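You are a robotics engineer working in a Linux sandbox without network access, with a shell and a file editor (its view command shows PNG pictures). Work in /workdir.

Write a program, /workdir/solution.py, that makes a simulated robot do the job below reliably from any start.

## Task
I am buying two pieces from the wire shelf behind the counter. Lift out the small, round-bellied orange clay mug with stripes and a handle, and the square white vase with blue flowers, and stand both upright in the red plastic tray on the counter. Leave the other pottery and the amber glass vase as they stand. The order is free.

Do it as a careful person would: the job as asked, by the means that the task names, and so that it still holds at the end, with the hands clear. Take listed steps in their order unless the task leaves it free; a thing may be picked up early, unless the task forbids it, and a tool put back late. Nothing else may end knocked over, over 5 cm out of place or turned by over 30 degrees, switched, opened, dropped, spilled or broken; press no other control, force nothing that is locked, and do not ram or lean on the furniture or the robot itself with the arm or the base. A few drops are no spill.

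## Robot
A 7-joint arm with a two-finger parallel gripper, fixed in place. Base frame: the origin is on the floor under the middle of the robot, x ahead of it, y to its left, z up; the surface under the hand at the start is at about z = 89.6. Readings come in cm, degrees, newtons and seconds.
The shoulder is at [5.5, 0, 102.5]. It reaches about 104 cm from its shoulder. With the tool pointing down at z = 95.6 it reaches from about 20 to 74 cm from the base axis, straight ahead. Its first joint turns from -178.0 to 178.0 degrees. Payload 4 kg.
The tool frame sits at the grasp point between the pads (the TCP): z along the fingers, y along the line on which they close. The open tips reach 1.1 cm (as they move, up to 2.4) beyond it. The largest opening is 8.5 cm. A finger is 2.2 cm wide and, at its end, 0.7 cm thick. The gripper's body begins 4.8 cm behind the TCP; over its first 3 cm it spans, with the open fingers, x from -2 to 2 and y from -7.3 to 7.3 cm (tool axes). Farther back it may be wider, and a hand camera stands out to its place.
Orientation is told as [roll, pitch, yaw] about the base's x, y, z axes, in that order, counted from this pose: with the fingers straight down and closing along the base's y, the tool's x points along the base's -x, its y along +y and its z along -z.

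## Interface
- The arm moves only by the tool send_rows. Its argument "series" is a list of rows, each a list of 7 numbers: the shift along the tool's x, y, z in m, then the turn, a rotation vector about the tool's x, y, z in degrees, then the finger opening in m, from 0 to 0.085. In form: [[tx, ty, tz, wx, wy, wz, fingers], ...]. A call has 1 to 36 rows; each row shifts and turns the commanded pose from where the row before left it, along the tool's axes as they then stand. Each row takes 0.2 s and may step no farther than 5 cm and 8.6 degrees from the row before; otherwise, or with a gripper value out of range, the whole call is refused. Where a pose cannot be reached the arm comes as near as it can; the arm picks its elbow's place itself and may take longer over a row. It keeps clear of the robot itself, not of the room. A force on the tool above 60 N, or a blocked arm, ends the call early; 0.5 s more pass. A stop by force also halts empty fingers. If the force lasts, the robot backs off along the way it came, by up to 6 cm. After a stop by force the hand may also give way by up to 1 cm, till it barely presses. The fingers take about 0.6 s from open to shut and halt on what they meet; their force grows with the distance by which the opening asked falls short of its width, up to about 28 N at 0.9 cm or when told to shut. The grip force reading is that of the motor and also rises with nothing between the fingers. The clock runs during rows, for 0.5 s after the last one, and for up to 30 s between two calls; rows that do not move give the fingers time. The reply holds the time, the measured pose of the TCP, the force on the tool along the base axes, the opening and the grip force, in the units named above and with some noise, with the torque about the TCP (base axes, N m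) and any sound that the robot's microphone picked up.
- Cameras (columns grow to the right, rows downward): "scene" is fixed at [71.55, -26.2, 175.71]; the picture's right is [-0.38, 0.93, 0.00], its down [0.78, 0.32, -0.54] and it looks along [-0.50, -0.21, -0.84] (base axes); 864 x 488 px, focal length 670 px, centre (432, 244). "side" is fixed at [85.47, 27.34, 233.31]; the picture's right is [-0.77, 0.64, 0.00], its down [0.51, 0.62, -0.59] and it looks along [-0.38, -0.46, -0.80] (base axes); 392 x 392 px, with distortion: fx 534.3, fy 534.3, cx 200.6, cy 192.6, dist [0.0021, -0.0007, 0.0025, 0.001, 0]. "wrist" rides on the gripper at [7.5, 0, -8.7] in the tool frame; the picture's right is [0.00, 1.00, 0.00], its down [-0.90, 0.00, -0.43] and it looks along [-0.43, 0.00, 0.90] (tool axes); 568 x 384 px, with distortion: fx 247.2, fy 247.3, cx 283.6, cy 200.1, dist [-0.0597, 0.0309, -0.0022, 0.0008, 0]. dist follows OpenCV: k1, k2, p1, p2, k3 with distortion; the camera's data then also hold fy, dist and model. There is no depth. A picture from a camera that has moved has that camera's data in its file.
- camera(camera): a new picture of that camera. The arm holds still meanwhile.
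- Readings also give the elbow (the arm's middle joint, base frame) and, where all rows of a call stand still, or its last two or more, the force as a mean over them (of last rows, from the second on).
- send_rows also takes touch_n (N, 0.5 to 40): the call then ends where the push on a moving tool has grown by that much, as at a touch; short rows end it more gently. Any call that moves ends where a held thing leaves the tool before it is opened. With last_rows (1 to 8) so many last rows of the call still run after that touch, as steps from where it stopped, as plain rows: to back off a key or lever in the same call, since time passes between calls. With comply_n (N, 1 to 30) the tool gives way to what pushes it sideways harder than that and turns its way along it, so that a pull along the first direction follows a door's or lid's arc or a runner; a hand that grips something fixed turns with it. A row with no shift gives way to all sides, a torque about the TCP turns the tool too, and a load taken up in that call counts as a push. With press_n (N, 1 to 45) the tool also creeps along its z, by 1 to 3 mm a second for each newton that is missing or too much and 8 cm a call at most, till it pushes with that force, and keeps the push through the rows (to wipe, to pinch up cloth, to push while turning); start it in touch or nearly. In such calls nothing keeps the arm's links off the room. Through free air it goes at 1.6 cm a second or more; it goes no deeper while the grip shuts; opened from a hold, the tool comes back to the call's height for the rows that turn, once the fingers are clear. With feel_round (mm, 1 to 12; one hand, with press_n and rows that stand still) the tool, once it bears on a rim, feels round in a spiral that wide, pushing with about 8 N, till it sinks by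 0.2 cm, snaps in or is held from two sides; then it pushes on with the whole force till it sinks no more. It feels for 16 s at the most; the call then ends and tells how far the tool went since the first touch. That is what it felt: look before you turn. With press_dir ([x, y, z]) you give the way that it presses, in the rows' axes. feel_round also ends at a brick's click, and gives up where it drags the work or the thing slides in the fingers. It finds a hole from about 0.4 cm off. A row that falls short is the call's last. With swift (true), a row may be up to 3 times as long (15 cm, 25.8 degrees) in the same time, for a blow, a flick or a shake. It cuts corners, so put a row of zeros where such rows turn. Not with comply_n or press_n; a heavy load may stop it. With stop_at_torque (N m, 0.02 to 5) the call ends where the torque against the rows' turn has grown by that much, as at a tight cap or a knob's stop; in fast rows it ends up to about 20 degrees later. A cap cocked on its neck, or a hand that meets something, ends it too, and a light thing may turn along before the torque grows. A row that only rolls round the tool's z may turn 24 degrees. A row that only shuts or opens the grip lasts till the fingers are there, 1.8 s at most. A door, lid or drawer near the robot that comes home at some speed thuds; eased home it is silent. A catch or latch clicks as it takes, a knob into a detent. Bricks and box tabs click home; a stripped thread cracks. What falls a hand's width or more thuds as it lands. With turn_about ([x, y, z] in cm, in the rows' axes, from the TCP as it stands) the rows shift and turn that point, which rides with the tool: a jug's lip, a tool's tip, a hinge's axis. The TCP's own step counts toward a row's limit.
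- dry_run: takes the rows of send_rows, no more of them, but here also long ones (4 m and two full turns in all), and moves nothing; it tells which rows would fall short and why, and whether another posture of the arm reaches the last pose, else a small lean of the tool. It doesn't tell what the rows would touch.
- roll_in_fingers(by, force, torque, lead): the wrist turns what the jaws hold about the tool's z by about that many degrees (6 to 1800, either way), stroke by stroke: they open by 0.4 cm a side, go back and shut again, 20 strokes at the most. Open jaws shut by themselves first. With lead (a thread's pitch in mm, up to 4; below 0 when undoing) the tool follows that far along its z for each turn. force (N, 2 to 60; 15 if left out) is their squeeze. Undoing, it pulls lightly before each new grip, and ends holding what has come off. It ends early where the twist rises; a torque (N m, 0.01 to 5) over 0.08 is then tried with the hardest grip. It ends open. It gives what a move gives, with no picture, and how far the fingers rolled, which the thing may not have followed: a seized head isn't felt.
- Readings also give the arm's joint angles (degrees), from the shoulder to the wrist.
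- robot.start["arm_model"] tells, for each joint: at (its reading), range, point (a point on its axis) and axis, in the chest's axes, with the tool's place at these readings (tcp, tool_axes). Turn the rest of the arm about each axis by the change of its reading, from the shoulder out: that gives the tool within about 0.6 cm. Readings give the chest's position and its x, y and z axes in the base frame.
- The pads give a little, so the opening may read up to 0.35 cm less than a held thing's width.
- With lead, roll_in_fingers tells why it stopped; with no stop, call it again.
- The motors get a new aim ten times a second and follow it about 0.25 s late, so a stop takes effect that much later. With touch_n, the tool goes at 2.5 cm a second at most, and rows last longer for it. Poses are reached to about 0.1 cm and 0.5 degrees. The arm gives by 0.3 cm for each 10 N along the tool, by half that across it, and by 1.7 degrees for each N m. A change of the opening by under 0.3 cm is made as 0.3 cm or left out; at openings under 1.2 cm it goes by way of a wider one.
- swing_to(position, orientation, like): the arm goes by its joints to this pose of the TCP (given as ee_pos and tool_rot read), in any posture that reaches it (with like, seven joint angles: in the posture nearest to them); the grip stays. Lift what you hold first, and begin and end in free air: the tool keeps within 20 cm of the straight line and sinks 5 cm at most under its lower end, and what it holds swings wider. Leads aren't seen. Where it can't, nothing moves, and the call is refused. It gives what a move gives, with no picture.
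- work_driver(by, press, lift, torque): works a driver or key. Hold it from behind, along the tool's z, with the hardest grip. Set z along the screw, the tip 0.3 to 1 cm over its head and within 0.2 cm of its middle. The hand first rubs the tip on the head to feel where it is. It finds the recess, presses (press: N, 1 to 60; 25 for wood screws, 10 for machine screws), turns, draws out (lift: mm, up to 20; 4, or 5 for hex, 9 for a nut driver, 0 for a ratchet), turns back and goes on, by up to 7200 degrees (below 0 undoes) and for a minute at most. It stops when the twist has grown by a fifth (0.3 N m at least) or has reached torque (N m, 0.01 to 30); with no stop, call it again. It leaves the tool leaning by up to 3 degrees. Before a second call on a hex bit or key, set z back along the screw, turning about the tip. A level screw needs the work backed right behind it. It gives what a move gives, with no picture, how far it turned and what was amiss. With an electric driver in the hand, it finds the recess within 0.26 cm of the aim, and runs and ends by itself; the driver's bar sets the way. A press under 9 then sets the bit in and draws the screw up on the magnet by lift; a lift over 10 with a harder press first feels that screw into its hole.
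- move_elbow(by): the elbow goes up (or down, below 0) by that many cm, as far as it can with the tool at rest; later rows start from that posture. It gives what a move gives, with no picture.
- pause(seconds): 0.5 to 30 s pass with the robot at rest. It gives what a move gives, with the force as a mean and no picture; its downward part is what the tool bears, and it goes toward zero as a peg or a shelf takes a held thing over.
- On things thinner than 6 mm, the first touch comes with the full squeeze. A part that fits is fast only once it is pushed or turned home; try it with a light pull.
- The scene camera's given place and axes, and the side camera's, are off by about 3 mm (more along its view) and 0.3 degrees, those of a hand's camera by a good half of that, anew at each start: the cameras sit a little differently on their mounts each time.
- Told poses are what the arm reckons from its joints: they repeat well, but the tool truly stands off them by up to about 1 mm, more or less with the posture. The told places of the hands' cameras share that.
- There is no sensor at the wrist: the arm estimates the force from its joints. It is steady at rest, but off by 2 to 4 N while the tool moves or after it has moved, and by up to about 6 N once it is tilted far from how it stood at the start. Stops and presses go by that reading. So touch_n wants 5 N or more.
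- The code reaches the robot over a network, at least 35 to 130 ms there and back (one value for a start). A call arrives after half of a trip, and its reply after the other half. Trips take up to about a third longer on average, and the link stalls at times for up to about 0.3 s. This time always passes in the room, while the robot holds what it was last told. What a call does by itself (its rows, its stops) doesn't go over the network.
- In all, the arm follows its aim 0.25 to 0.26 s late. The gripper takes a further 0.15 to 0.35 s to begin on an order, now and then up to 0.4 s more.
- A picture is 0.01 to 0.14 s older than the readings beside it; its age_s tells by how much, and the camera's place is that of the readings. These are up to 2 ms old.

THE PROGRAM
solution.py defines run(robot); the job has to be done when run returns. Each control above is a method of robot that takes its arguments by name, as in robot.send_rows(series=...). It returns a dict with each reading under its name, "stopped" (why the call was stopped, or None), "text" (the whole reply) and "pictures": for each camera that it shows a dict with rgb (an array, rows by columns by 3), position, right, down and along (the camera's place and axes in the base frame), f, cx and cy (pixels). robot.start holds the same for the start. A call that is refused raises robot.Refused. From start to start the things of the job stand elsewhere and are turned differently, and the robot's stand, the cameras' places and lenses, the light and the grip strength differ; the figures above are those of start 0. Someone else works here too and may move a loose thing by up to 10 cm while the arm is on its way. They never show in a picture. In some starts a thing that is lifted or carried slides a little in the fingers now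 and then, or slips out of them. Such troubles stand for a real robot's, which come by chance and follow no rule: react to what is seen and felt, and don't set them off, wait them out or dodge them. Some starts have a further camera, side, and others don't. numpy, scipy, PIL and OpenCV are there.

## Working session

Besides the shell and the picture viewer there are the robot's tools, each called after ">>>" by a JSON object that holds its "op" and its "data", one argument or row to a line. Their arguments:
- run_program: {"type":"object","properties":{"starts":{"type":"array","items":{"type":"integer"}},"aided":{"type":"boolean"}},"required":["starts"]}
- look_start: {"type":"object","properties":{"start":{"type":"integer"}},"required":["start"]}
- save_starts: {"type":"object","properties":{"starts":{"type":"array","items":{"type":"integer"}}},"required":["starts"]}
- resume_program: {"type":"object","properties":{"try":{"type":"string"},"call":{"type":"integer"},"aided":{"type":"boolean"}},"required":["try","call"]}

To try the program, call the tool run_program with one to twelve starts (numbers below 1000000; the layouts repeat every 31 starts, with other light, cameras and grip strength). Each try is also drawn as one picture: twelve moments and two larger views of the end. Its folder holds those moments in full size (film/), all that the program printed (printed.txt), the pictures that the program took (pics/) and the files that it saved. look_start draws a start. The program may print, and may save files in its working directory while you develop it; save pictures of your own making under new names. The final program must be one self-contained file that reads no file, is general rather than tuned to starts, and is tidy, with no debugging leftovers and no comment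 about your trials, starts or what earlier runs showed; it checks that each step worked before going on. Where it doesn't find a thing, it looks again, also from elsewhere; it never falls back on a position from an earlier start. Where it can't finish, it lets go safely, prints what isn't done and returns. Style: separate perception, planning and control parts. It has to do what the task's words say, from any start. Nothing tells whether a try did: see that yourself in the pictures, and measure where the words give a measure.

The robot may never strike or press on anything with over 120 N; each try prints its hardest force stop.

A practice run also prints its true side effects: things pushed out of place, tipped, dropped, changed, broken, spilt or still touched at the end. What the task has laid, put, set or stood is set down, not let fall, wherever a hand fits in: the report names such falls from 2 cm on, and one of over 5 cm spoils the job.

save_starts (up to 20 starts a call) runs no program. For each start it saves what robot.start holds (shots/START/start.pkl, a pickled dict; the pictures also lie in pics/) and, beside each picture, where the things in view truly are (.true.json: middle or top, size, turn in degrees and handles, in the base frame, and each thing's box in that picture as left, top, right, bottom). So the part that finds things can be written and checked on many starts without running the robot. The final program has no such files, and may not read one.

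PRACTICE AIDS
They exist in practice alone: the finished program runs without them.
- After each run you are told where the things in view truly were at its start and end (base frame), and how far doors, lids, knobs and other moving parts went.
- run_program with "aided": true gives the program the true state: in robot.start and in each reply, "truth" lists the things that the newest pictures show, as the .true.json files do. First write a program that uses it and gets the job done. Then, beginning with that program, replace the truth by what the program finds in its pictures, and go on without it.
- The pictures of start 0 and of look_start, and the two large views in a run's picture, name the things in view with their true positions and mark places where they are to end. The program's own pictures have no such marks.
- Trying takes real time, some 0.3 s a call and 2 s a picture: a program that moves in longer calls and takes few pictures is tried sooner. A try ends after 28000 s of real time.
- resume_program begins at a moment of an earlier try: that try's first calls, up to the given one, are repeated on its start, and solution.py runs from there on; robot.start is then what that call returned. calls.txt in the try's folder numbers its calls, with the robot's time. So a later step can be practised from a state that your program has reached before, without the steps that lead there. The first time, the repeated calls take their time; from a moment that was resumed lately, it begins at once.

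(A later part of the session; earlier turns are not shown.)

```bash
cd /workdir; ls -la . dev runs | head -100; wc -l dev/*.py
```

```text
.:
total 56
drwxr-xr-x  7 agent agent  4096 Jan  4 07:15 .
drwxr-xr-x 22 root  root   4096 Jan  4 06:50 ..
drwxr-xr-x  3 agent agent  4096 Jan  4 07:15 dev
-rw-r--r--  1 agent agent  4872 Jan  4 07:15 log.txt
drwxr-xr-x  2 agent agent  4096 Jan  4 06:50 pics
drwxr-xr-x 32 agent agent  4096 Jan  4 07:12 runs
drwxr-xr-x 22 agent agent  4096 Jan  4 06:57 shots
-rw-r--r--  1 agent agent 16642 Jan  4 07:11 solution.py
drwxr-xr-x  3 agent agent  4096 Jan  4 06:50 start0

dev:
total 64
drwxr-xr-x 3 agent agent  4096 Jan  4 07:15 .
drwxr-xr-x 7 agent agent  4096 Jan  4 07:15 ..
-rw-r--r-- 1 agent agent  4162 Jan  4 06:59 base.py
-rw-r--r-- 1 agent agent  1822 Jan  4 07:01 common.py
-rw-r--r-- 1 agent agent   231 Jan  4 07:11 ev.sh
-rw-r--r-- 1 agent agent 16949 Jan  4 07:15 exp2.py
-rw-r--r-- 1 agent agent  1187 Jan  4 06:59 explore1.py
-rw-r--r-- 1 agent agent  1129 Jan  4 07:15 held.py
-rw-r--r-- 1 agent agent  1198 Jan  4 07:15 t_plan.py
-rw-r--r-- 1 agent agent   763 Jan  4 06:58 table.py
drwxr-xr-x 2 agent agent  4096 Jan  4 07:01 v

runs:
total 128
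drwxr-xr-x 32 agent agent 4096 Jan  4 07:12 .
drwxr-xr-x  7 agent agent 4096 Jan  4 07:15 ..
drwxr-xr-x  3 agent agent 4096 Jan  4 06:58 002_start19
drwxr-xr-x  4 agent agent 4096 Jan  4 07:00 003_start1
drwxr-xr-x  4 agent agent 4096 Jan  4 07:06 004_start0
drwxr-xr-x  4 agent agent 4096 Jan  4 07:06 004_start1
drwxr-xr-x  4 agent agent 4096 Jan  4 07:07 004_start2
drwxr-xr-x  4 agent agent 4096 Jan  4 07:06 004_start4
drwxr-xr-x  4 agent agent 4096 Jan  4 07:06 004_start5
drwxr-xr-x  4 agent agent 4096 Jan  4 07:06 004_start6
drwxr-xr-x  4 agent agent 4096 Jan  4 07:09 005_start10
drwxr-xr-x  4 agent agent 4096 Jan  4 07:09 005_start11
drwxr-xr-x  4 agent agent 4096 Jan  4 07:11 005_start12
drwxr-xr-x  4 agent agent 4096 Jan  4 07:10 005_start13
drwxr-xr-x  4 agent agent 4096 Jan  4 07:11 005_start14
drwxr-xr-x  4 agent agent 4096 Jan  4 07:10 005_start15
drwxr-xr-x  4 agent agent 4096 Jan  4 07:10 005_start16
drwxr-xr-x  4 agent agent 4096 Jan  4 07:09 005_start19
drwxr-xr-x  4 agent agent 4096 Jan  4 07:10 005_start3
drwxr-xr-x  4 agent agent 4096 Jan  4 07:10 005_start7
drwxr-xr-x  4 agent agent 4096 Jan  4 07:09 005_start8
drwxr-xr-x  4 agent agent 4096 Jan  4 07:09 005_start9
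drwxr-xr-x  4 agent agent 4096 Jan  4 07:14 006_start12
drwxr-xr-x  4 agent agent 4096 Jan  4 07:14 006_start14
drwxr-xr-x  4 agent agent 4096 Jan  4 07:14 006_start15
drwxr-xr-x  4 agent agent 4096 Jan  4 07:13 006_start16
drwxr-xr-x  4 agent agent 4096 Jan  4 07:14 006_start32
drwxr-xr-x  4 agent agent 4096 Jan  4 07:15 006_start35
drwxr-xr-x  4 agent agent 4096 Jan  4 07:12 006_start43
drwxr-xr-x  4 agent agent 4096 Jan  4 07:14 006_start45
drwxr-xr-x  4 agent agent 4096 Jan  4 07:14 006_start46
drwxr-xr-x  4 agent agent 4096 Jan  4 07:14 006_start47
   69 dev/base.py
   30 dev/common.py
  246 dev/exp2.py
   19 dev/explore1.py
   16 dev/held.py
   20 dev/t_plan.py
   13 dev/table.py
  413 total
```

```bash
cd /workdir; cat dev/exp2.py
```

```text
import numpy as np, cv2, pickle, time
from dataclasses import dataclass, replace
from scipy import ndimage
from scipy.spatial.transform import Rotation as Rot
import builtins
def print(*a):
    with open('log.txt','a') as f: builtins.print(*a,file=f)
TOOL_DOWN = np.diag([-1.0, 1.0, -1.0])
def wrap(a): return (a + 180) % 360 - 180
def unit(deg):
    a = np.radians(deg); return np.stack([np.cos(a), np.sin(a)], -1)
def bearing(v): return np.degrees(np.arctan2(v[..., 1], v[..., 0]))
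def tool_axes(pose):
    h, t = np.radians(pose[..., 3]), np.radians(pose[..., 4])
    ch, sh, ct, st = np.cos(h), np.sin(h), np.cos(t), np.sin(t)
    return np.stack([np.stack([ch*ct, sh*ct, st], -1), np.stack([sh, -ch, 0*h], -1), np.stack([ch*st, sh*st, -ct], -1)], -1)
def backed(pose, d):
    return pose - np.concatenate([tool_axes(pose)[..., 2] * d, 0 * pose[..., :2]], -1)
def raised(pose, d): return pose + np.array([0, 0, d, 0, 0])
class Frame:
    def __init__(s, yaw=0.0, origin=(0, 0, 0)):
        s.yaw = yaw; s.origin = np.array(origin, float); s.axes = Rot.from_euler('z', yaw, degrees=True).as_matrix()
    def inward(s, p): return (np.asarray(p) - s.origin) @ s.axes
    def outward(s, p): return s.axes @ p + s.origin
class Arm:
    def __init__(s, start, frame):
        m = start['arm_model']; A = np.array(start['chest axes']) @ frame.axes; o = frame.inward(start['chest position'])
        s.at = np.array(m['at']); s.range = np.array(m['range']); s.yaw = frame.yaw
        s.point = np.array(m['point']) @ A + o
        s.axis = np.array(m['axis']) @ A; s.axis /= np.linalg.norm(s.axis, axis=1)[:, None]
        s.tcp = m['tcp'] @ A + o; s.R = Rot.from_matrix((np.array(m['tool_axes']) @ A).T).as_matrix()
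        s.shoulder = np.r_[s.point[0, :2], s.point[1, 2]]
        s.upper, s.fore, s.hand = (np.linalg.norm(v) for v in (s.point[3]-s.point[1], s.point[5]-s.point[3], s.tcp-s.point[5]))
    def fk(s, q):
        Rs = Rot.from_rotvec(s.axis * np.radians(q - s.at)[:, None]).as_matrix()
        R = np.eye(3); t = np.zeros(3); P = []; Ax = []
        for Rj, p, a in zip(Rs, s.point, s.axis):
            P.append(R @ p + t); Ax.append(R @ a)
            t = t + R @ (p - Rj @ p); R = R @ Rj
        return R @ s.tcp + t, R @ s.R, np.array(P), np.array(Ax)
    def ik(s, pose, q, n=80, lock3=False):
        q = np.array(q, float); p, R = pose[:3], tool_axes(pose)
        for _ in range(n):
            p0, R0, P, Ax = s.fk(q)
            e = np.r_[p - p0, 30 * Rot.from_matrix(R @ R0.T).as_rotvec()]
            if np.linalg.norm(e) < 0.05: return q
            J = np.vstack([np.cross(Ax, p0 - P).T, 30 * Ax.T])
            if lock3: J[:,2]=0
            d = np.degrees(J.T @ np.linalg.solve(J @ J.T + 1.0 * np.eye(6), e))
            q = np.clip(q + d * min(1, 20 / np.abs(d).max()), s.range[:, 0], s.range[:, 1])
    def upright(s, pose):
        b = bearing(backed(pose, s.hand)[:2] - s.shoulder[:2])
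        return s.ik(pose, [wrap(b + s.yaw), 10, 0, 85, -np.clip(wrap(pose[3] - b) * pose[4] / 20, -80, 80) * (pose[4] > 60), 70, -wrap(pose[3] - b) * np.sign(s.axis[6] @ s.R[:, 2])], lock3=True)
    def links(s, poses):
        z = tool_axes(poses)[..., 2]; wrist = poses[..., :3] - s.hand * z
        d = wrist - s.shoulder; D = np.linalg.norm(d, axis=-1); r = np.maximum(np.hypot(d[..., 0], d[..., 1]), 1e-6)
        e = np.arctan2(d[..., 2], r) + np.arccos(np.clip((s.upper**2 + D**2 - s.fore**2) / (2 * s.upper * D), -1, 1))
        elbow = s.shoulder + s.upper * np.stack([np.cos(e) * d[..., 0] / r, np.cos(e) * d[..., 1] / r, np.sin(e)], -1)
        bend = np.degrees(np.arccos(np.clip(((wrist - elbow) * z).sum(-1) / s.fore, -1, 1)))
        roll = np.abs(wrap(poses[..., 3] - bearing(d)))
        slack = np.minimum.reduce([1.5 * (s.upper + s.fore - 0.8 - D), 0.5 * (D - 27), (113 - bend) / 3, 0.5 * (r - 8), (150 - roll) / 5])
        return elbow, wrist, slack
def hand_spheres(opening):
    f = opening / 2; tip = 1.1 + 1.3 * np.sqrt(max(0, 1 - (opening / 8.5) ** 2))
    S = [(0, 0, -9.5, 4.0), (0, 0, -13, 4.2), (0, 0, -17, 4.3), (0, 0, -21, 4.3), (0, 0, -26, 5.0), (0, 0, -31, 5.5), (-3.6, 0, -10.8, 2.6), (8, 0, -10, 2.2), (0, 0, -6.8, 2.2)]
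    for g in (-1, 1):
        S += [(0, g * (f + 0.1), tip - 0.9, 1.1), (0, g * (f + 0.3), tip - 2.8, 1.3), (0, g * (f + 0.9), tip - 5.2, 2.1), (0, g * (3.3 + 0.45 * f), -6.3, 2.3), (0, g * 5.0, -8.3, 2.2), (6, g * 2.6, -15, 2.8)]
    return np.array(S)
class Space:
    LOW = np.array([-70., -50, 0]); SHAPE = (141, 116, 62)
    def __init__(s, cyl):
        X, Y = np.meshgrid(*(s.LOW[i] + np.arange(s.SHAPE[i]) for i in (0, 1)), indexing='ij')
        Z = np.arange(s.SHAPE[2]); s.field = np.full(s.SHAPE, 30, np.float32); s.flat = np.full(s.SHAPE[:2], 30, np.float32)
        for x, y, r, h, solid in cyl:
            d = np.hypot(X - x, Y - y) - r
            if solid: s.flat = np.minimum(s.flat, d)
            s.field = np.minimum(s.field, np.hypot(np.maximum(d, 0)[..., None], np.maximum(Z - h, 0)) + np.minimum(np.maximum(d[..., None], Z - h), 0))
    def gap(s, P):
        d = ndimage.map_coordinates(s.field, np.moveaxis(P - s.LOW, -1, 0), order=1, mode='nearest')
        a, b = 3.0 - P[..., 1], 54.3 - P[..., 2]
        deck = np.hypot(np.maximum(a, 0), np.maximum(b, 0)) + np.minimum(np.maximum(a, b), 0)
        return np.minimum(np.minimum(d, deck), P[..., 2] + 1)
    def ground_gap(s, P):
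        return ndimage.map_coordinates(s.flat, np.moveaxis(P - s.LOW[:2], -1, 0), order=1, mode='nearest')
def room_for(arm, space, poses, opening, discs=()):
    S = hand_spheres(opening); R = tool_axes(poses)
    P = poses[..., None, :3] + S[:, :3] @ np.swapaxes(R, -1, -2)
    gaps = [(space.gap(P) - S[:, 3]).min(-1)]
    elbow, wrist, slack = arm.links(poses)
    k = np.linspace(0, .8, 5)[:, None]
    gaps += [slack, space.gap(elbow[..., None, :] * (1 - k) + wrist[..., None, :] * k).min(-1) - 5.5]
    for dist, ang, r in discs:
        gaps.append(space.ground_gap(poses[..., :2] + dist * unit(poses[..., 3] + ang)) - r)
    return np.stack(gaps, -1)
def risk(gaps): return np.exp(np.clip(2.5 - gaps, -20, 10) / 0.9).sum(-1)
WEIGHT = np.array([1, 1, 1, 0.2, 0.3])
def route(start, goal, room, spread, vias=2):
    rng = np.random.default_rng(0); k = ((np.arange(14) + .5) / 14)[:, None]
    def cost(V):
        N = np.concatenate([np.broadcast_to(start, (len(V), 1, 5)), V, np.broadcast_to(goal, (len(V), 1, 5))], 1)
        step = np.diff(N, axis=1); L = np.linalg.norm(step * WEIGHT, axis=-1)
        return (L * (1 + 2 * risk(room(N[:, :-1, None] + step[:, :, None] * k)).mean(-1))).sum(-1)
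    V = np.linspace(start, goal, vias + 2)[None, 1:-1]; C = cost(V)
    for scale in np.geomspace(1, 0.04, 12):
        new = V[rng.integers(len(V), size=300)] + rng.normal(size=(300, vias, 5)) * spread * scale * (rng.random((300, vias, 5)) < .7)
        V, C = np.concatenate([V, new]), np.concatenate([C, cost(new)])
        keep = np.argsort(C)[:12]; V, C = V[keep], C[keep]
    path = densify([start, *V[0], goal])
    return path, room(path).min(0)
def densify(nodes, step=1.0):
    out = [nodes[0]]
    for a, b in zip(nodes[:-1], nodes[1:]):
        out += list(np.linspace(a, b, int(np.ceil(np.linalg.norm((b - a) * WEIGHT) / step)) + 1)[1:])
    return np.array(out)
def grasps(arm, space, kind, xy, top, yaw):
    b = bearing(xy - arm.shoulder[:2])
    H, T = np.meshgrid(b + np.arange(-135, 136, 5.), np.arange(-40, 66, 5.) if kind == 'mug' else [90.]); H, T = H.ravel(), T.ravel()
    G = np.column_stack([np.tile([*xy, top - 0.2], (len(H), 1)), H, T]); R = tool_axes(G)
    depth = 0.6 if kind == 'mug' else -0.2
    G[:, :3] += R[..., 2] * (depth - 0.5 * np.abs(np.sin(np.radians(T))))[:, None] - R[..., 0] * (0.5 * np.sin(np.radians(T)))[:, None]
    op = 8.5 if kind == 'mug' else 6.0
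    if kind == 'vase': G[:, :3] = np.r_[xy, top * (1 - 1.55 / 16.8)] - 0.6 * R[..., 2]
    gaps = np.stack([room_for(arm, space, p, op) for p in (G, backed(G, 3), backed(G, 6), raised(G, 2.5))]).min(0)
    cost = risk(gaps) + (T / 45) ** 2 + (wrap(H - b) / 120) ** 2
    if kind == 'mug':
        off = np.abs(wrap(2 * (H - yaw))) / 2
        cost += np.exp((off - 42) / 4)
    i = np.argsort(cost)
    return G[i], gaps[i], op
def placings(arm, space, grasp, xy, spots, op, discs):
    out = []
    for spot in spots:
        b = bearing(spot - arm.shoulder[:2]); H = b + np.arange(-135, 136, 5.)
        off = grasp[:2] - xy
        out.append(np.column_stack([spot + np.linalg.norm(off) * unit(bearing(off) + H - grasp[3]), 0 * H + grasp[2] + 0.45, H, 0 * H + grasp[4]]))
    G = np.concatenate(out)
    gaps = np.stack([room_for(arm, space, p, op) for p in (G, backed(G, 5), raised(G, 5))]).min(0)
    cost = risk(gaps) + ((G[:, 3] - grasp[3]) / 120) ** 2 + risk(room_for(arm, space, G, op, discs)[:, 3:])
    i = np.argmin(cost); return G[i], gaps[i]
class Ctl:
    def __init__(s, robot, frame):
        s.r = robot; s.last = robot.start; s.grip = 8.5; s.frame = frame; s.arm = Arm(robot.start, frame); s.shots = []
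    p = property(lambda s: s.frame.inward(s.last['ee_pos']))
    R = property(lambda s: s.frame.axes.T @ Rot.from_euler('xyz', s.last['tool_rot'], degrees=True).as_matrix() @ TOOL_DOWN)
    q = property(lambda s: np.array(s.last['joint angles']))
    @property
    def pose(s):
        R = s.R; h = bearing(np.array([-R[1, 1], R[0, 1]]))
        return np.r_[s.p, 90 + wrap(h - 90), np.degrees(np.arctan2(R[2, 0], -R[2, 2]))]
    def rows(s, poses, step, turn):
        N = np.array([s.pose, *poses]); N[0, 3] = N[1, 3] + wrap(N[0, 3] - N[1, 3]); d = np.diff(N, axis=0)
        t = np.r_[0, np.cumsum(np.maximum(np.linalg.norm(d[:, :3], axis=1) / step, np.hypot(d[:, 3], d[:, 4]) / turn) + 1e-9)]
        at = np.linspace(0, t[-1], int(np.ceil(t[-1])) + 1)[1:]
        p, R = s.p, s.R; out = []
        for pose in np.column_stack([np.interp(at, t, c) for c in N.T]):
            R1 = tool_axes(pose)
            out.append([float(v) for v in (*(R.T @ (pose[:3] - p) / 100), *Rot.from_matrix(R.T @ R1).as_rotvec(degrees=True), s.grip / 100)]); p, R = pose[:3], R1
        return out
    def thing(s, name):
        s.known = {**getattr(s,'known',{}), **{t['name']:t for t in s.last['truth']}}; t = s.known[name]
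        return s.frame.inward(t.get('centre', t.get('top'))), t['yaw'] - s.frame.yaw, t
    def log(s, tag):
        l = s.last; f = lambda n: (s.thing(n)[0].round(1).tolist(), s.thing(n)[1], s.thing(n)[2].get('tilt'))
        print(tag, 't', l['time'], s.pose.round(1).tolist(), 'F', l['ft_force'], 'w', l['gripper_width'], l['grasp_force'], 'q', np.round(l['joint angles']).astype(int).tolist(), l['stopped'], '|', f(MUG), f(VASE), f('red tray'), [x for x in l['text'].split('\n') if 'sound' in x or 'hear' in x])
    def move(s, poses, step=3.0, turn=7.0, chunk=36, **kw):
        rows = s.rows(poses, step, turn)
        for i in range(0, len(rows), chunk):
            s.last = s.r.send_rows(series=rows[i:i + chunk], **kw)
            s.log('move err %.2f' % np.linalg.norm(s.p - poses[-1][:3]))
            if s.last['stopped']: return False
        return True
    def fingers(s, w):
        s.grip = w; s.last = s.r.send_rows(series=[[0]*6+[w/100]]*3); s.log('grip')
    def swing(s, pose):
        q = s.arm.upright(pose)
        s.last = s.r.swing_to(position=s.frame.outward(pose[:3]).tolist(), orientation=Rot.from_matrix(s.frame.axes @ tool_axes(pose) @ TOOL_DOWN).as_euler('xyz', degrees=True).tolist(), like=q.tolist()); s.log('swing')
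    def shot(s, tag, cam='wrist'):
        rep = s.r.camera(camera=cam); s.shots.append((cam, rep['pictures'][cam], {k: v for k, v in s.last.items() if k != 'pictures'}, rep.get('truth'), tag)); return rep
MUG, VASE = 'striped clay mug', 'square flowered vase'
REF={'sugar bowl':(0,0),'sugar bowl lid':(0,0),'amber glass vase':(-30.4,-27.9),'stacked side plate':(42.7,-9.0),'stacked dinner plate':(20.15,-5.7)}
OBST = [(0,0,4.9,11.4),(-30.4,-27.9,5.5,18.5),(-28,6.5,9.8,19),(-28,6.5,2,22),(-20.6,13.9,2,15),(-35.4,-.9,2,15),(-6,27.2,10,25),(15.1,23.2,5.4,12),(29.2,24,6,14),(39.3,7.2,5.3,16.5),(42.7,-8.8,9,3.5),(-48.7,-3.7,6.5,11.5),(-38.7,-19.5,1.5,70),(-42.4,-19.5,1.5,70),(53.8,-19.5,1.5,70)]
def true_frame(things):
    T = {t['name']: t for t in things}
    for k, p in REF.items():
        if k in T:
            f = Frame(T[k]['yaw']); f.origin = np.r_[T[k]['centre'][:2], T[MUG]['foot_top_z'][0]] - f.axes @ [*p, 0]
            u = f.inward([6, 0, 0])[0]; f.origin = f.outward([u, -23, 0])
            return f, [(x - u, y + 23, r, h, 1) for x, y, r, h in OBST]
HOME = np.array([0, -11, 30, 90, 20.]); LEVEL = np.array([0, 6, 27, 110, 80.])
def plan(c, obst, name):
    kind = 'mug' if name == MUG else 'vase'
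    def axis(n):
        p, yaw, t = c.thing(n)
        return p[:2] - (0.85 * unit(yaw) if n == MUG else 0), yaw, t['foot_top_z'][1] - c.frame.origin[2]
    xy, yaw, top = axis(name); oxy, oyaw, otop = axis(VASE if kind == 'mug' else MUG)
    tp, tyaw, tt = c.thing('red tray'); L, Wd = tt['size'][0] / 2 + 1.1, tt['size'][1] / 2 + 1.1; a, b = unit(tyaw), unit(tyaw + 90)
    cyl = obst + [(*oxy, 4.8, otop, 1)] + ([(*(oxy + 5 * unit(oyaw)), 1.2, 8, 1)] if kind == 'vase' else [])
    space = Space(cyl)
    G, gaps, op = grasps(c.arm, space, kind, xy, top, yaw); g = G[0]
    off = xy - g[:2]; discs = [(np.linalg.norm(off), bearing(off) - g[3], 4.4 if kind == 'mug' else 4.7)]
    if kind == 'mug': off = off + 5.1 * unit(yaw); discs.append((np.linalg.norm(off), bearing(off) - g[3], 1.0))
    spots = sorted([tp[:2] + s * (L - 8.3) * a for s in (-1, 1)], key=lambda p: np.linalg.norm(p - c.arm.shoulder[:2]))
    pl, pg = placings(c.arm, space, g, xy, spots[:1] if kind == 'mug' else spots, op, discs)
    def lift(P):
        d = P[..., :2] - tp[:2]; d = np.hypot(np.maximum(np.abs(d @ a) - L, 0), np.maximum(np.abs(d @ b) - Wd, 0))
        P = P.copy(); P[..., 2] = g[2] + np.interp(d, [7, 13], [5.2, 5.2]); return P
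    path, cg = route(g, pl, lambda P: room_for(c.arm, space, lift(P), op - 1.5, discs), np.array([12, 12, 0, 20, 0])); path = lift(path)
    space2 = Space(cyl + [(*xy, 3.5 if kind == 'mug' else 2, top, 1), (*xy, 4.8, top - 4, 1)])
    app, ag = route(HOME if kind == 'mug' else LEVEL, backed(g, 6), lambda P: room_for(c.arm, space2, P, op), np.array([10, 10, 6, 20, 15]))
    print(name, 'grasp', g.round(1), gaps[0].round(1), 'place', pl.round(1), pg.round(1), 'carry', cg.round(1), 'approach', ag.round(1))
    return g, op, app, path, pl, xy
SURVEY = [(-14, -2, 27, 100, 55), (-8, -2, 27, 95, 55), (-3.5, -2, 27, 92, 55), (4, -2, 27, 88, 55), (14, -2, 27, 85, 55), (2, 6, 27, 90, 55), (0, -4, 23, 90, 52)]
def run(robot):
    frame, obst = true_frame(robot.start['truth']); c = Ctl(robot, frame)
    try:
        c.log('start'); p = c.pose; p[1] = min(p[1], -12); p[2] = 30
        c.move([raised(c.pose, max(0, 24 - c.pose[2])), p]); c.shot('up')
        c.swing(HOME); c.shot('home'); c.shot('home', 'scene')
        c.move([np.array([-14, -11, 28, 105, 20.])]); c.shot('left')
        for p in SURVEY:
            c.move([np.array(p, float)]); c.shot('survey')
        for name in (MUG, VASE):
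            for attempt in range(5):
                c.swing(HOME); c.shot('home')
                if c.thing(name)[2]['tilt'] > 20: break
                g, op, app, path, pl, xy = plan(c, obst, name); before = c.thing(name)[0]
                name == VASE and c.swing(LEVEL); c.grip = op; c.move(app, chunk=6); c.shot('pre ' + name); c.move([backed(g,4)]); c.shot('pre2 ' + name)
                if np.linalg.norm(c.thing(name)[0] - before) > .3:
                    print('MOVED'); c.move(app[::-1]); continue
                c.move([g], step=1, touch_n=8); c.shot('at ' + name); c.fingers(6.6 if name == MUG else 2.2); c.shot('shut ' + name); c.shot('shut', 'scene')
                ok = c.move(path[:1], step=.6); c.shot('lift ' + name)
                done = 0
                for i in range(0, len(path), 12):
                    if not ok: break
                    ok = c.move(path[i:i + 12], step=1.5, turn=5); c.shot('carry ' + name); done = i
                if ok:
                    c.shot('over', 'scene')
                    ok = c.move([raised(pl, 1.2)], step=.5, touch_n=6) and c.move([raised(pl, -.6)], step=.12, touch_n=5); c.shot('down ' + name)
                    c.fingers(op); c.move([backed(c.pose, 6)], step=1); c.shot('off ' + name); p = c.pose; p[2] = 27; c.move([p])
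                    if np.linalg.norm(c.thing(name)[0][:2] - c.thing('red tray')[0][:2]) < 10: break
                else:
                    print('LOST', c.last['text']); c.shot('lost', 'scene'); c.fingers(op); c.shot('lost')
                    c.move([backed(c.pose, 6)]); c.shot('lost'); c.move(route(c.pose, HOME if name == MUG else LEVEL, lambda P: room_for(c.arm, Space(obst), P, op), np.array([10, 10, 6, 20, 15]))[0])
        c.swing(HOME); c.shot('end')
    finally:
        pickle.dump(c.shots, open('shots.pkl', 'wb'))
```

```bash
cd /workdir; cat dev/t_plan.py dev/common.py dev/held.py dev/ev.sh
```

```text
import sys; sys.path.insert(0,'/workdir/dev')
from exp2 import *
from common import start, truth
class Rb: pass
for i in map(int,sys.argv[1:]):
    r=Rb(); r.start=start(i); r.start['truth']=list(truth(i).values())
    fr,obst=true_frame(r.start['truth']); c=Ctl(r,fr)
    c.last=dict(c.last, ee_pos=fr.outward(HOME[:3]), tool_rot=Rot.from_matrix(fr.axes @ tool_axes(HOME) @ TOOL_DOWN).as_euler('xyz', degrees=True))
    q0=c.arm.upright(HOME); print('==',i,q0.round())
    q=q0
    for p in densify([HOME,np.array([-14, -11, 28, 105, 20.]),*np.array(SURVEY,float)],3):
        q=c.arm.ik(p,q)
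    0 and print('survey end',q.round(), room_for(c.arm,Space(obst),densify([HOME,np.array([-14, -11, 28, 105, 20.]),*np.array(SURVEY,float)]),8.5).min(0))
    for n in (VASE,):
        t=time.time(); g,op,app,path,pl,xy=plan(c,obst,n); q=q0 if n==MUG else c.arm.upright(LEVEL); Q=[]; print(q.round())
        for p in [*app[::2],g,*path[::2],pl,backed(pl,6)]:
            q=c.arm.ik(p,q)
            if q is None: print('FAIL',p); break
            Q.append(q)
        print('   ',round(time.time()-t,1),np.min(Q,0).round(),np.max(Q,0).round(),Q[-1].round(), min(c.arm.fk(q)[2][3,2] for q in Q).round())
import pickle, json, glob, numpy as np, cv2
def truth(i):
    T={}
    for f in glob.glob(f'/workdir/shots/{i}/pics/*.true.json'):
        for t in json.load(open(f))['things']:
            T.setdefault(t['name'],t)
    return T
def start(i): return pickle.load(open(f'/workdir/shots/{i}/start.pkl','rb'))
REF={'sugar bowl':(0,0),'sugar bowl lid':(0,0),'amber glass vase':(-30.4,-27.9),'stacked side plate':(42.7,-9.2),'stacked dinner plate':(20.15,-5.7)}
def room(T):
    for k,p in REF.items():
        if k in T:
            a=np.radians(T[k]['yaw']); R=np.array([[np.cos(a),np.sin(a)],[-np.sin(a),np.cos(a)]])
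            return T[k]['yaw'],R,np.array(T[k]['centre'][:2])-R.T@np.array(p)
def grid(ims, n, path, scale=1, rgb=True):
    out=[]
    for i,im in enumerate(ims):
        if im.ndim==2: im=np.dstack([im]*3)
        im=np.ascontiguousarray(im[...,::-1] if rgb else im).astype(np.uint8)
        if scale!=1: im=cv2.resize(im,None,fx=scale,fy=scale,interpolation=cv2.INTER_CUBIC if scale>1 else cv2.INTER_AREA)
        if out and im.shape!=out[0].shape: im=cv2.resize(im,out[0].shape[1::-1])
        cv2.putText(im,str(i),(5,20),0,.6,(0,255,0),2); out.append(im)
    while len(out)%n: out.append(np.zeros_like(out[0]))
    cv2.imwrite(path,np.vstack([np.hstack(out[k:k+n]) for k in range(0,len(out),n)]))
def proj(p, X):
    X=np.asarray(X,float); d=X-p['position']; z=d@p['along']; zz=np.maximum(z,1e-3); x=d@p['right']/zz; y=d@p['down']/zz
    k1,k2,p1,p2,k3=p.get('dist',np.zeros(5)); r=np.minimum(x*x+y*y,9); g=1+k1*r+k2*r*r+k3*r**3
    return np.stack([p['f']*(x*g+2*p1*x*y+p2*(r+2*x*x))+p['cx'], p.get('fy',p['f'])*(y*g+p1*(r+2*y*y)+2*p2*x*y)+p['cy']],-1)
def samp(p,X,img=None):
    uv=proj(p,X).astype(np.float32); return cv2.remap(p['rgb'] if img is None else img,uv[...,0],uv[...,1],cv2.INTER_CUBIC)
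import re,sys,glob
for f in sorted(glob.glob(f'/workdir/runs/{sys.argv[1]}*/log.txt')):
    out=[];held=None
    for l in open(f):
        m=re.search(r' t ([\d.]+) (\[.*?\]) F (\[.*?\]) w ([-\d.]+) ([-\d.]+) q \[.*?\] (.*) \| (\(.*?\)) (\(.*?\)) \(',l)
        if not m: continue
        t,p,F,w,g,st,mug,vase=m.groups(); p=eval(p);w=float(w);g=float(g)
        if l.startswith('grip'):
            if held: o=eval(mug if held=='M' else vase); out.append(f'-> d({o[0][0]-p[0]:.1f},{o[0][1]-p[1]:.1f}) tilt {o[2]}\n')
            held=None
            if g>10: held='M' if w>7.2 else 'V'; o=eval(mug if held=='M' else vase); dz=p[2]-o[0][2]; t0=float(t); z0=o[0][2]; out.append(f'  {held} tilt{p[4]:.0f} w{w} f{g:.0f}:'); last=0
        elif held:
            o=eval(mug if held=='M' else vase); s=p[2]-o[0][2]-dz
            if abs(s-last)>.25 or 'left' in st: out.append(f'[t{float(t)-t0:.1f} lift{p[2]-dz-z0:.1f} slid{s:.1f} w{w} f{g:.0f} tl{o[2]}{" LOST" if "left" in st else ""}]'); last=s
    s=' '.join(out); s='\n'.join(x for x in s.split('\n') if '[' in x or len(sys.argv)>2)
    if s: print(f.split('/')[-2]); print(s)
for f in runs/$1*/log.txt; do grep -h -B2 -E "$2" $f | grep -v -E '^(--|LOST)' | sed -E 's/q \[[^]]*\]//; s/move err [0-9.]+//; s/, /,/g; s/: the held thing left.*one//; s/F \[[^]]*\]//' | cut -c1-230 | sed "s|^|${f:14:3} |"; done
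```

```bash
cd /workdir; cat log.txt; rm log.txt
```

```text
== 0 [-93.  -6.   0.  88.  -0.  78.   0.]
square flowered vase grasp [-27.3  30.7  15.  109.1  90. ] [ 1.3  9.8 15.4] place [-27.2  -7.9  15.4  73.5  90. ] [ 6.4  5.3 16.8] carry [ 2.3  5.3 16.3  1.2] approach [ 1.3  3.4 15.9]
[-115.    7.    0.  128. -121.   51.  142.]
FAIL [-24.79845585  24.40585566  16.39918856 109.82675049  87.98387812]
    1.0 [-115.    7.   -6.  105. -175.   36.  127.] [ -74.   39.    3.  128. -108.   51.  175.] [ -74.   39.    3.  105. -175.   50.  175.] 45.0
== 1 [ 50. -10.   0.  90.  -0.  80.   0.]
square flowered vase grasp [-12.8  30.6  15.2 109.6  90. ] [ 1.4  7.2 16.1] place [  6.5 -20.2  15.7 141.8  90. ] [10.5  2.3 17.2] carry [ 2.3  2.7 17.3  1. ] approach [ 1.6  2.6 16.5]
[  25.    3.    0.  131. -118.   52.  140.]
    1.0 [ -26.    3.   -6.  101. -160.   49.  129.] [ 51.  46.  14. 132. -43. 110. 175.] [-26.  38.  14. 124. -43. 109. 174.] 42.0
== 2 [ 49. -12.   0.  91.  -0.  82.   0.]
square flowered vase grasp [  0.5  33.2  15.2 155.   90. ] [0.8 4.2 9.8] place [ 17.2  -8.3  15.7 124.6  90. ] [10.5  4.4 17. ] carry [ 3.3  3.8 13.4  1.4] approach [1.6 2.1 9.8]
[  22.    0.    0.  133. -115.   52.  137.]
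    1.0 [ -27.    0.   -3.   35. -115.   52.  103.] [ 24.  71.  10. 133. -65. 106. 162.] [-27.  38.  10. 119. -65. 106. 162.] 25.0
== 3 [39. -8.  0. 89. -0. 79.  0.]
square flowered vase grasp [ -5.9   7.1  14.9 141.7  90. ] [ 8.9  5.9 16.2] place [ 11.6 -16.6  15.3 134.9  90. ] [10.1  3.5 16.8] carry [12.   3.6 21.   7.8] approach [ 1.8  3.  16.3]
[  15.    5.    0.  129. -119.   51.  141.]
    1.0 [ -34.    5.   -2.  116. -119.   51.  134.] [ 15.  41.  16. 129. -54. 111. 171.] [-34.  41.  16. 120. -54. 111. 170.] 44.0
== 4 [ 42. -10.   0.  91.  -0.  79.   0.]
square flowered vase grasp [-15.   30.6  15.1 106.2  90. ] [1.2 6.9 9. ] place [ 19.5 -11.9  15.5 120.5  90. ] [10.3  4.5 16.9] carry [ 2.   4.8 13.3  1.1] approach [ 1.4  2.4 12.3]
[  17.    4.    0.  131. -118.   52.  141.]
    1.0 [ -34.    4.   -4.   81. -170.   49.  129.] [ 50.  49.  16. 131. -65. 109. 175.] [-34.  40.  16. 119. -65. 109. 166.] 40.0
== 5 [ 41. -14.   0.  92.  -0.  82.   0.]
square flowered vase grasp [ -0.7  33.2  15.1 155.9  90. ] [1.4 5.9 9.2] place [ 22.7 -17.9  15.5 112.8  90. ] [10.3  3.3 16.9] carry [ 3.6  3.4 12.1  1.2] approach [1.6 1.6 9.2]
[  13.   -1.    0.  134. -114.   54.  137.]
    1.1 [ -52.   -1.   -4.   41. -114.   54.  107.] [ 16.  69.  17. 134. -55. 112. 169.] [-52.  39.  17. 119. -55. 112. 168.] 27.0
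== 7 [40. -9.  0. 90. -0. 78.  0.]
square flowered vase grasp [  6.1  35.1  15.4 115.9  90. ] [ 3.9 13.  15.3] place [ -9.9 -11.4  15.9 166.7  90. ] [10.7  3.7 17.3] carry [ 8.1  4.1 17.6  1.8] approach [ 1.8  2.6 15.7]
[  16.    5.    0.  131. -119.   52.  142.]
    1.0 [  -4.    5.   -1.   78. -123.   52.  133.] [ 19.  55.   2. 131. -60. 101. 165.] [ -4.  39.   2. 122. -60. 101. 164.] 37.0
== 12 [44. -6.  0. 88. -0. 77.  0.]
square flowered vase grasp [-16.9  30.5  15.6 107.1  90. ] [ 1.4  8.7 16.2] place [  4.2 -10.2  16.1 144.6  90. ] [10.9  4.5 17.5] carry [ 2.3  4.8 17.9  1.1] approach [ 1.8  3.5 16.6]
[  22.    8.    0.  127. -121.   50.  143.]
    1.0 [ -11.    8.   -4.   94. -170.   48.  134.] [ 53.  49.  13. 127. -65. 107. 175.] [-11.  40.  13. 119. -65. 107. 165.] 41.0
== 13 [ 46. -15.   0.  93.  -0.  82.   0.]
square flowered vase grasp [ -8.   30.5  16.1 111.4  90. ] [ 1.4  5.8 14.6] place [ -3.3  -6.2  16.5 156.1  90. ] [11.3  3.7 17.9] carry [ 2.7  4.1 15.6  0.9] approach [ 1.7  1.4 15.6]
[  17.   -1.    0.  135. -114.   54.  138.]
    1.0 [  -8.   -1.   -8.  104. -151.   54.  124.] [ 38.  42.   3. 135. -60. 103. 169.] [ -8.  37.   2. 122. -60. 103. 162.] 43.0
== 14 [ 50. -11.   0.  90.  -0.  81.   0.]
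square flowered vase grasp [-10.9  30.6  15.9 108.3  90. ] [ 1.2  6.7 16.6] place [ -0.4  -6.6  16.3 151.4  90. ] [11.1  4.3 17.7] carry [ 2.3  4.5 17.1  0.8] approach [ 1.7  2.4 17.1]
[  24.    2.    0.  132. -116.   52.  139.]
    1.0 [  -4.    2.   -8.  102. -160.   51.  128.] [ 49.  44.   5. 132. -63. 103. 172.] [ -4.  38.   5. 120. -63. 103. 161.] 42.0
== 16 [ 47. -13.   0.  94.  -0.  79.   0.]
square flowered vase grasp [-13.7  30.7  15.4 110.5  90. ] [ 1.3  6.2 14.6] place [  8.8 -10.4  15.9 141.   90. ] [10.7  3.7 17.3] carry [ 2.6  3.7 15.5  1.2] approach [ 1.7  1.5 15.2]
[  20.    2.    0.  135. -117.   54.  142.]
    1.0 [ -21.    2.   -8.  103. -161.   47.  127.] [ 47.  45.  11. 135. -56. 108. 174.] [-21.  41.  11. 119. -56. 108. 167.] 43.0
== 19 [ 6. -5.  0. 87. -0. 78.  0.]
square flowered vase grasp [ 17.9  33.9  16.  118.2  90. ] [ 4.7 11.5 14.6] place [ 23.4  -8.2  16.4 116.   90. ] [11.2  5.8 17.6] carry [ 9.   6.6 19.3  2.5] approach [ 1.7  3.9 15.1]
[ -15.    9.    0.  126. -121.   50.  142.]
    1.0 [ -63.    9.    0.   55. -121.   50.  118.] [-15.  63.  14. 126. -79. 105. 158.] [-63.  41.  14. 115. -79. 105. 158.] 32.0
```

View /workdir/start0/pics/000_scene.png

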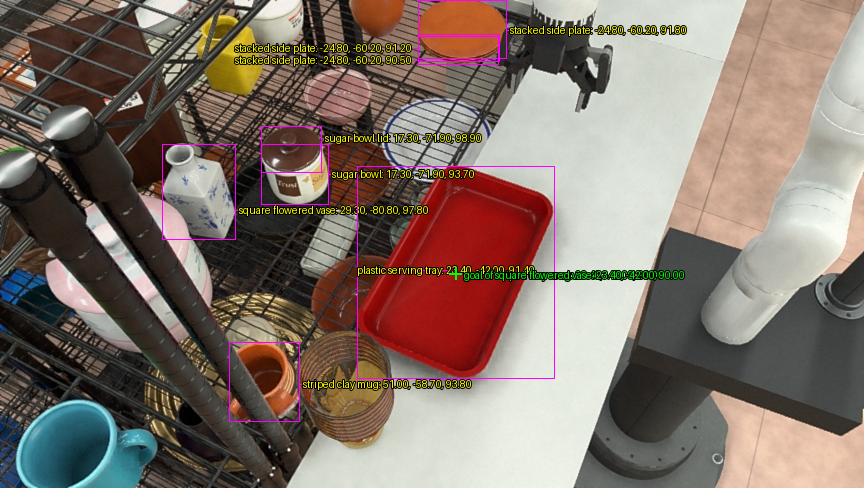

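```bash
cd /workdir; cp dev/exp2.py solution.py
```

```text
(no output)
```

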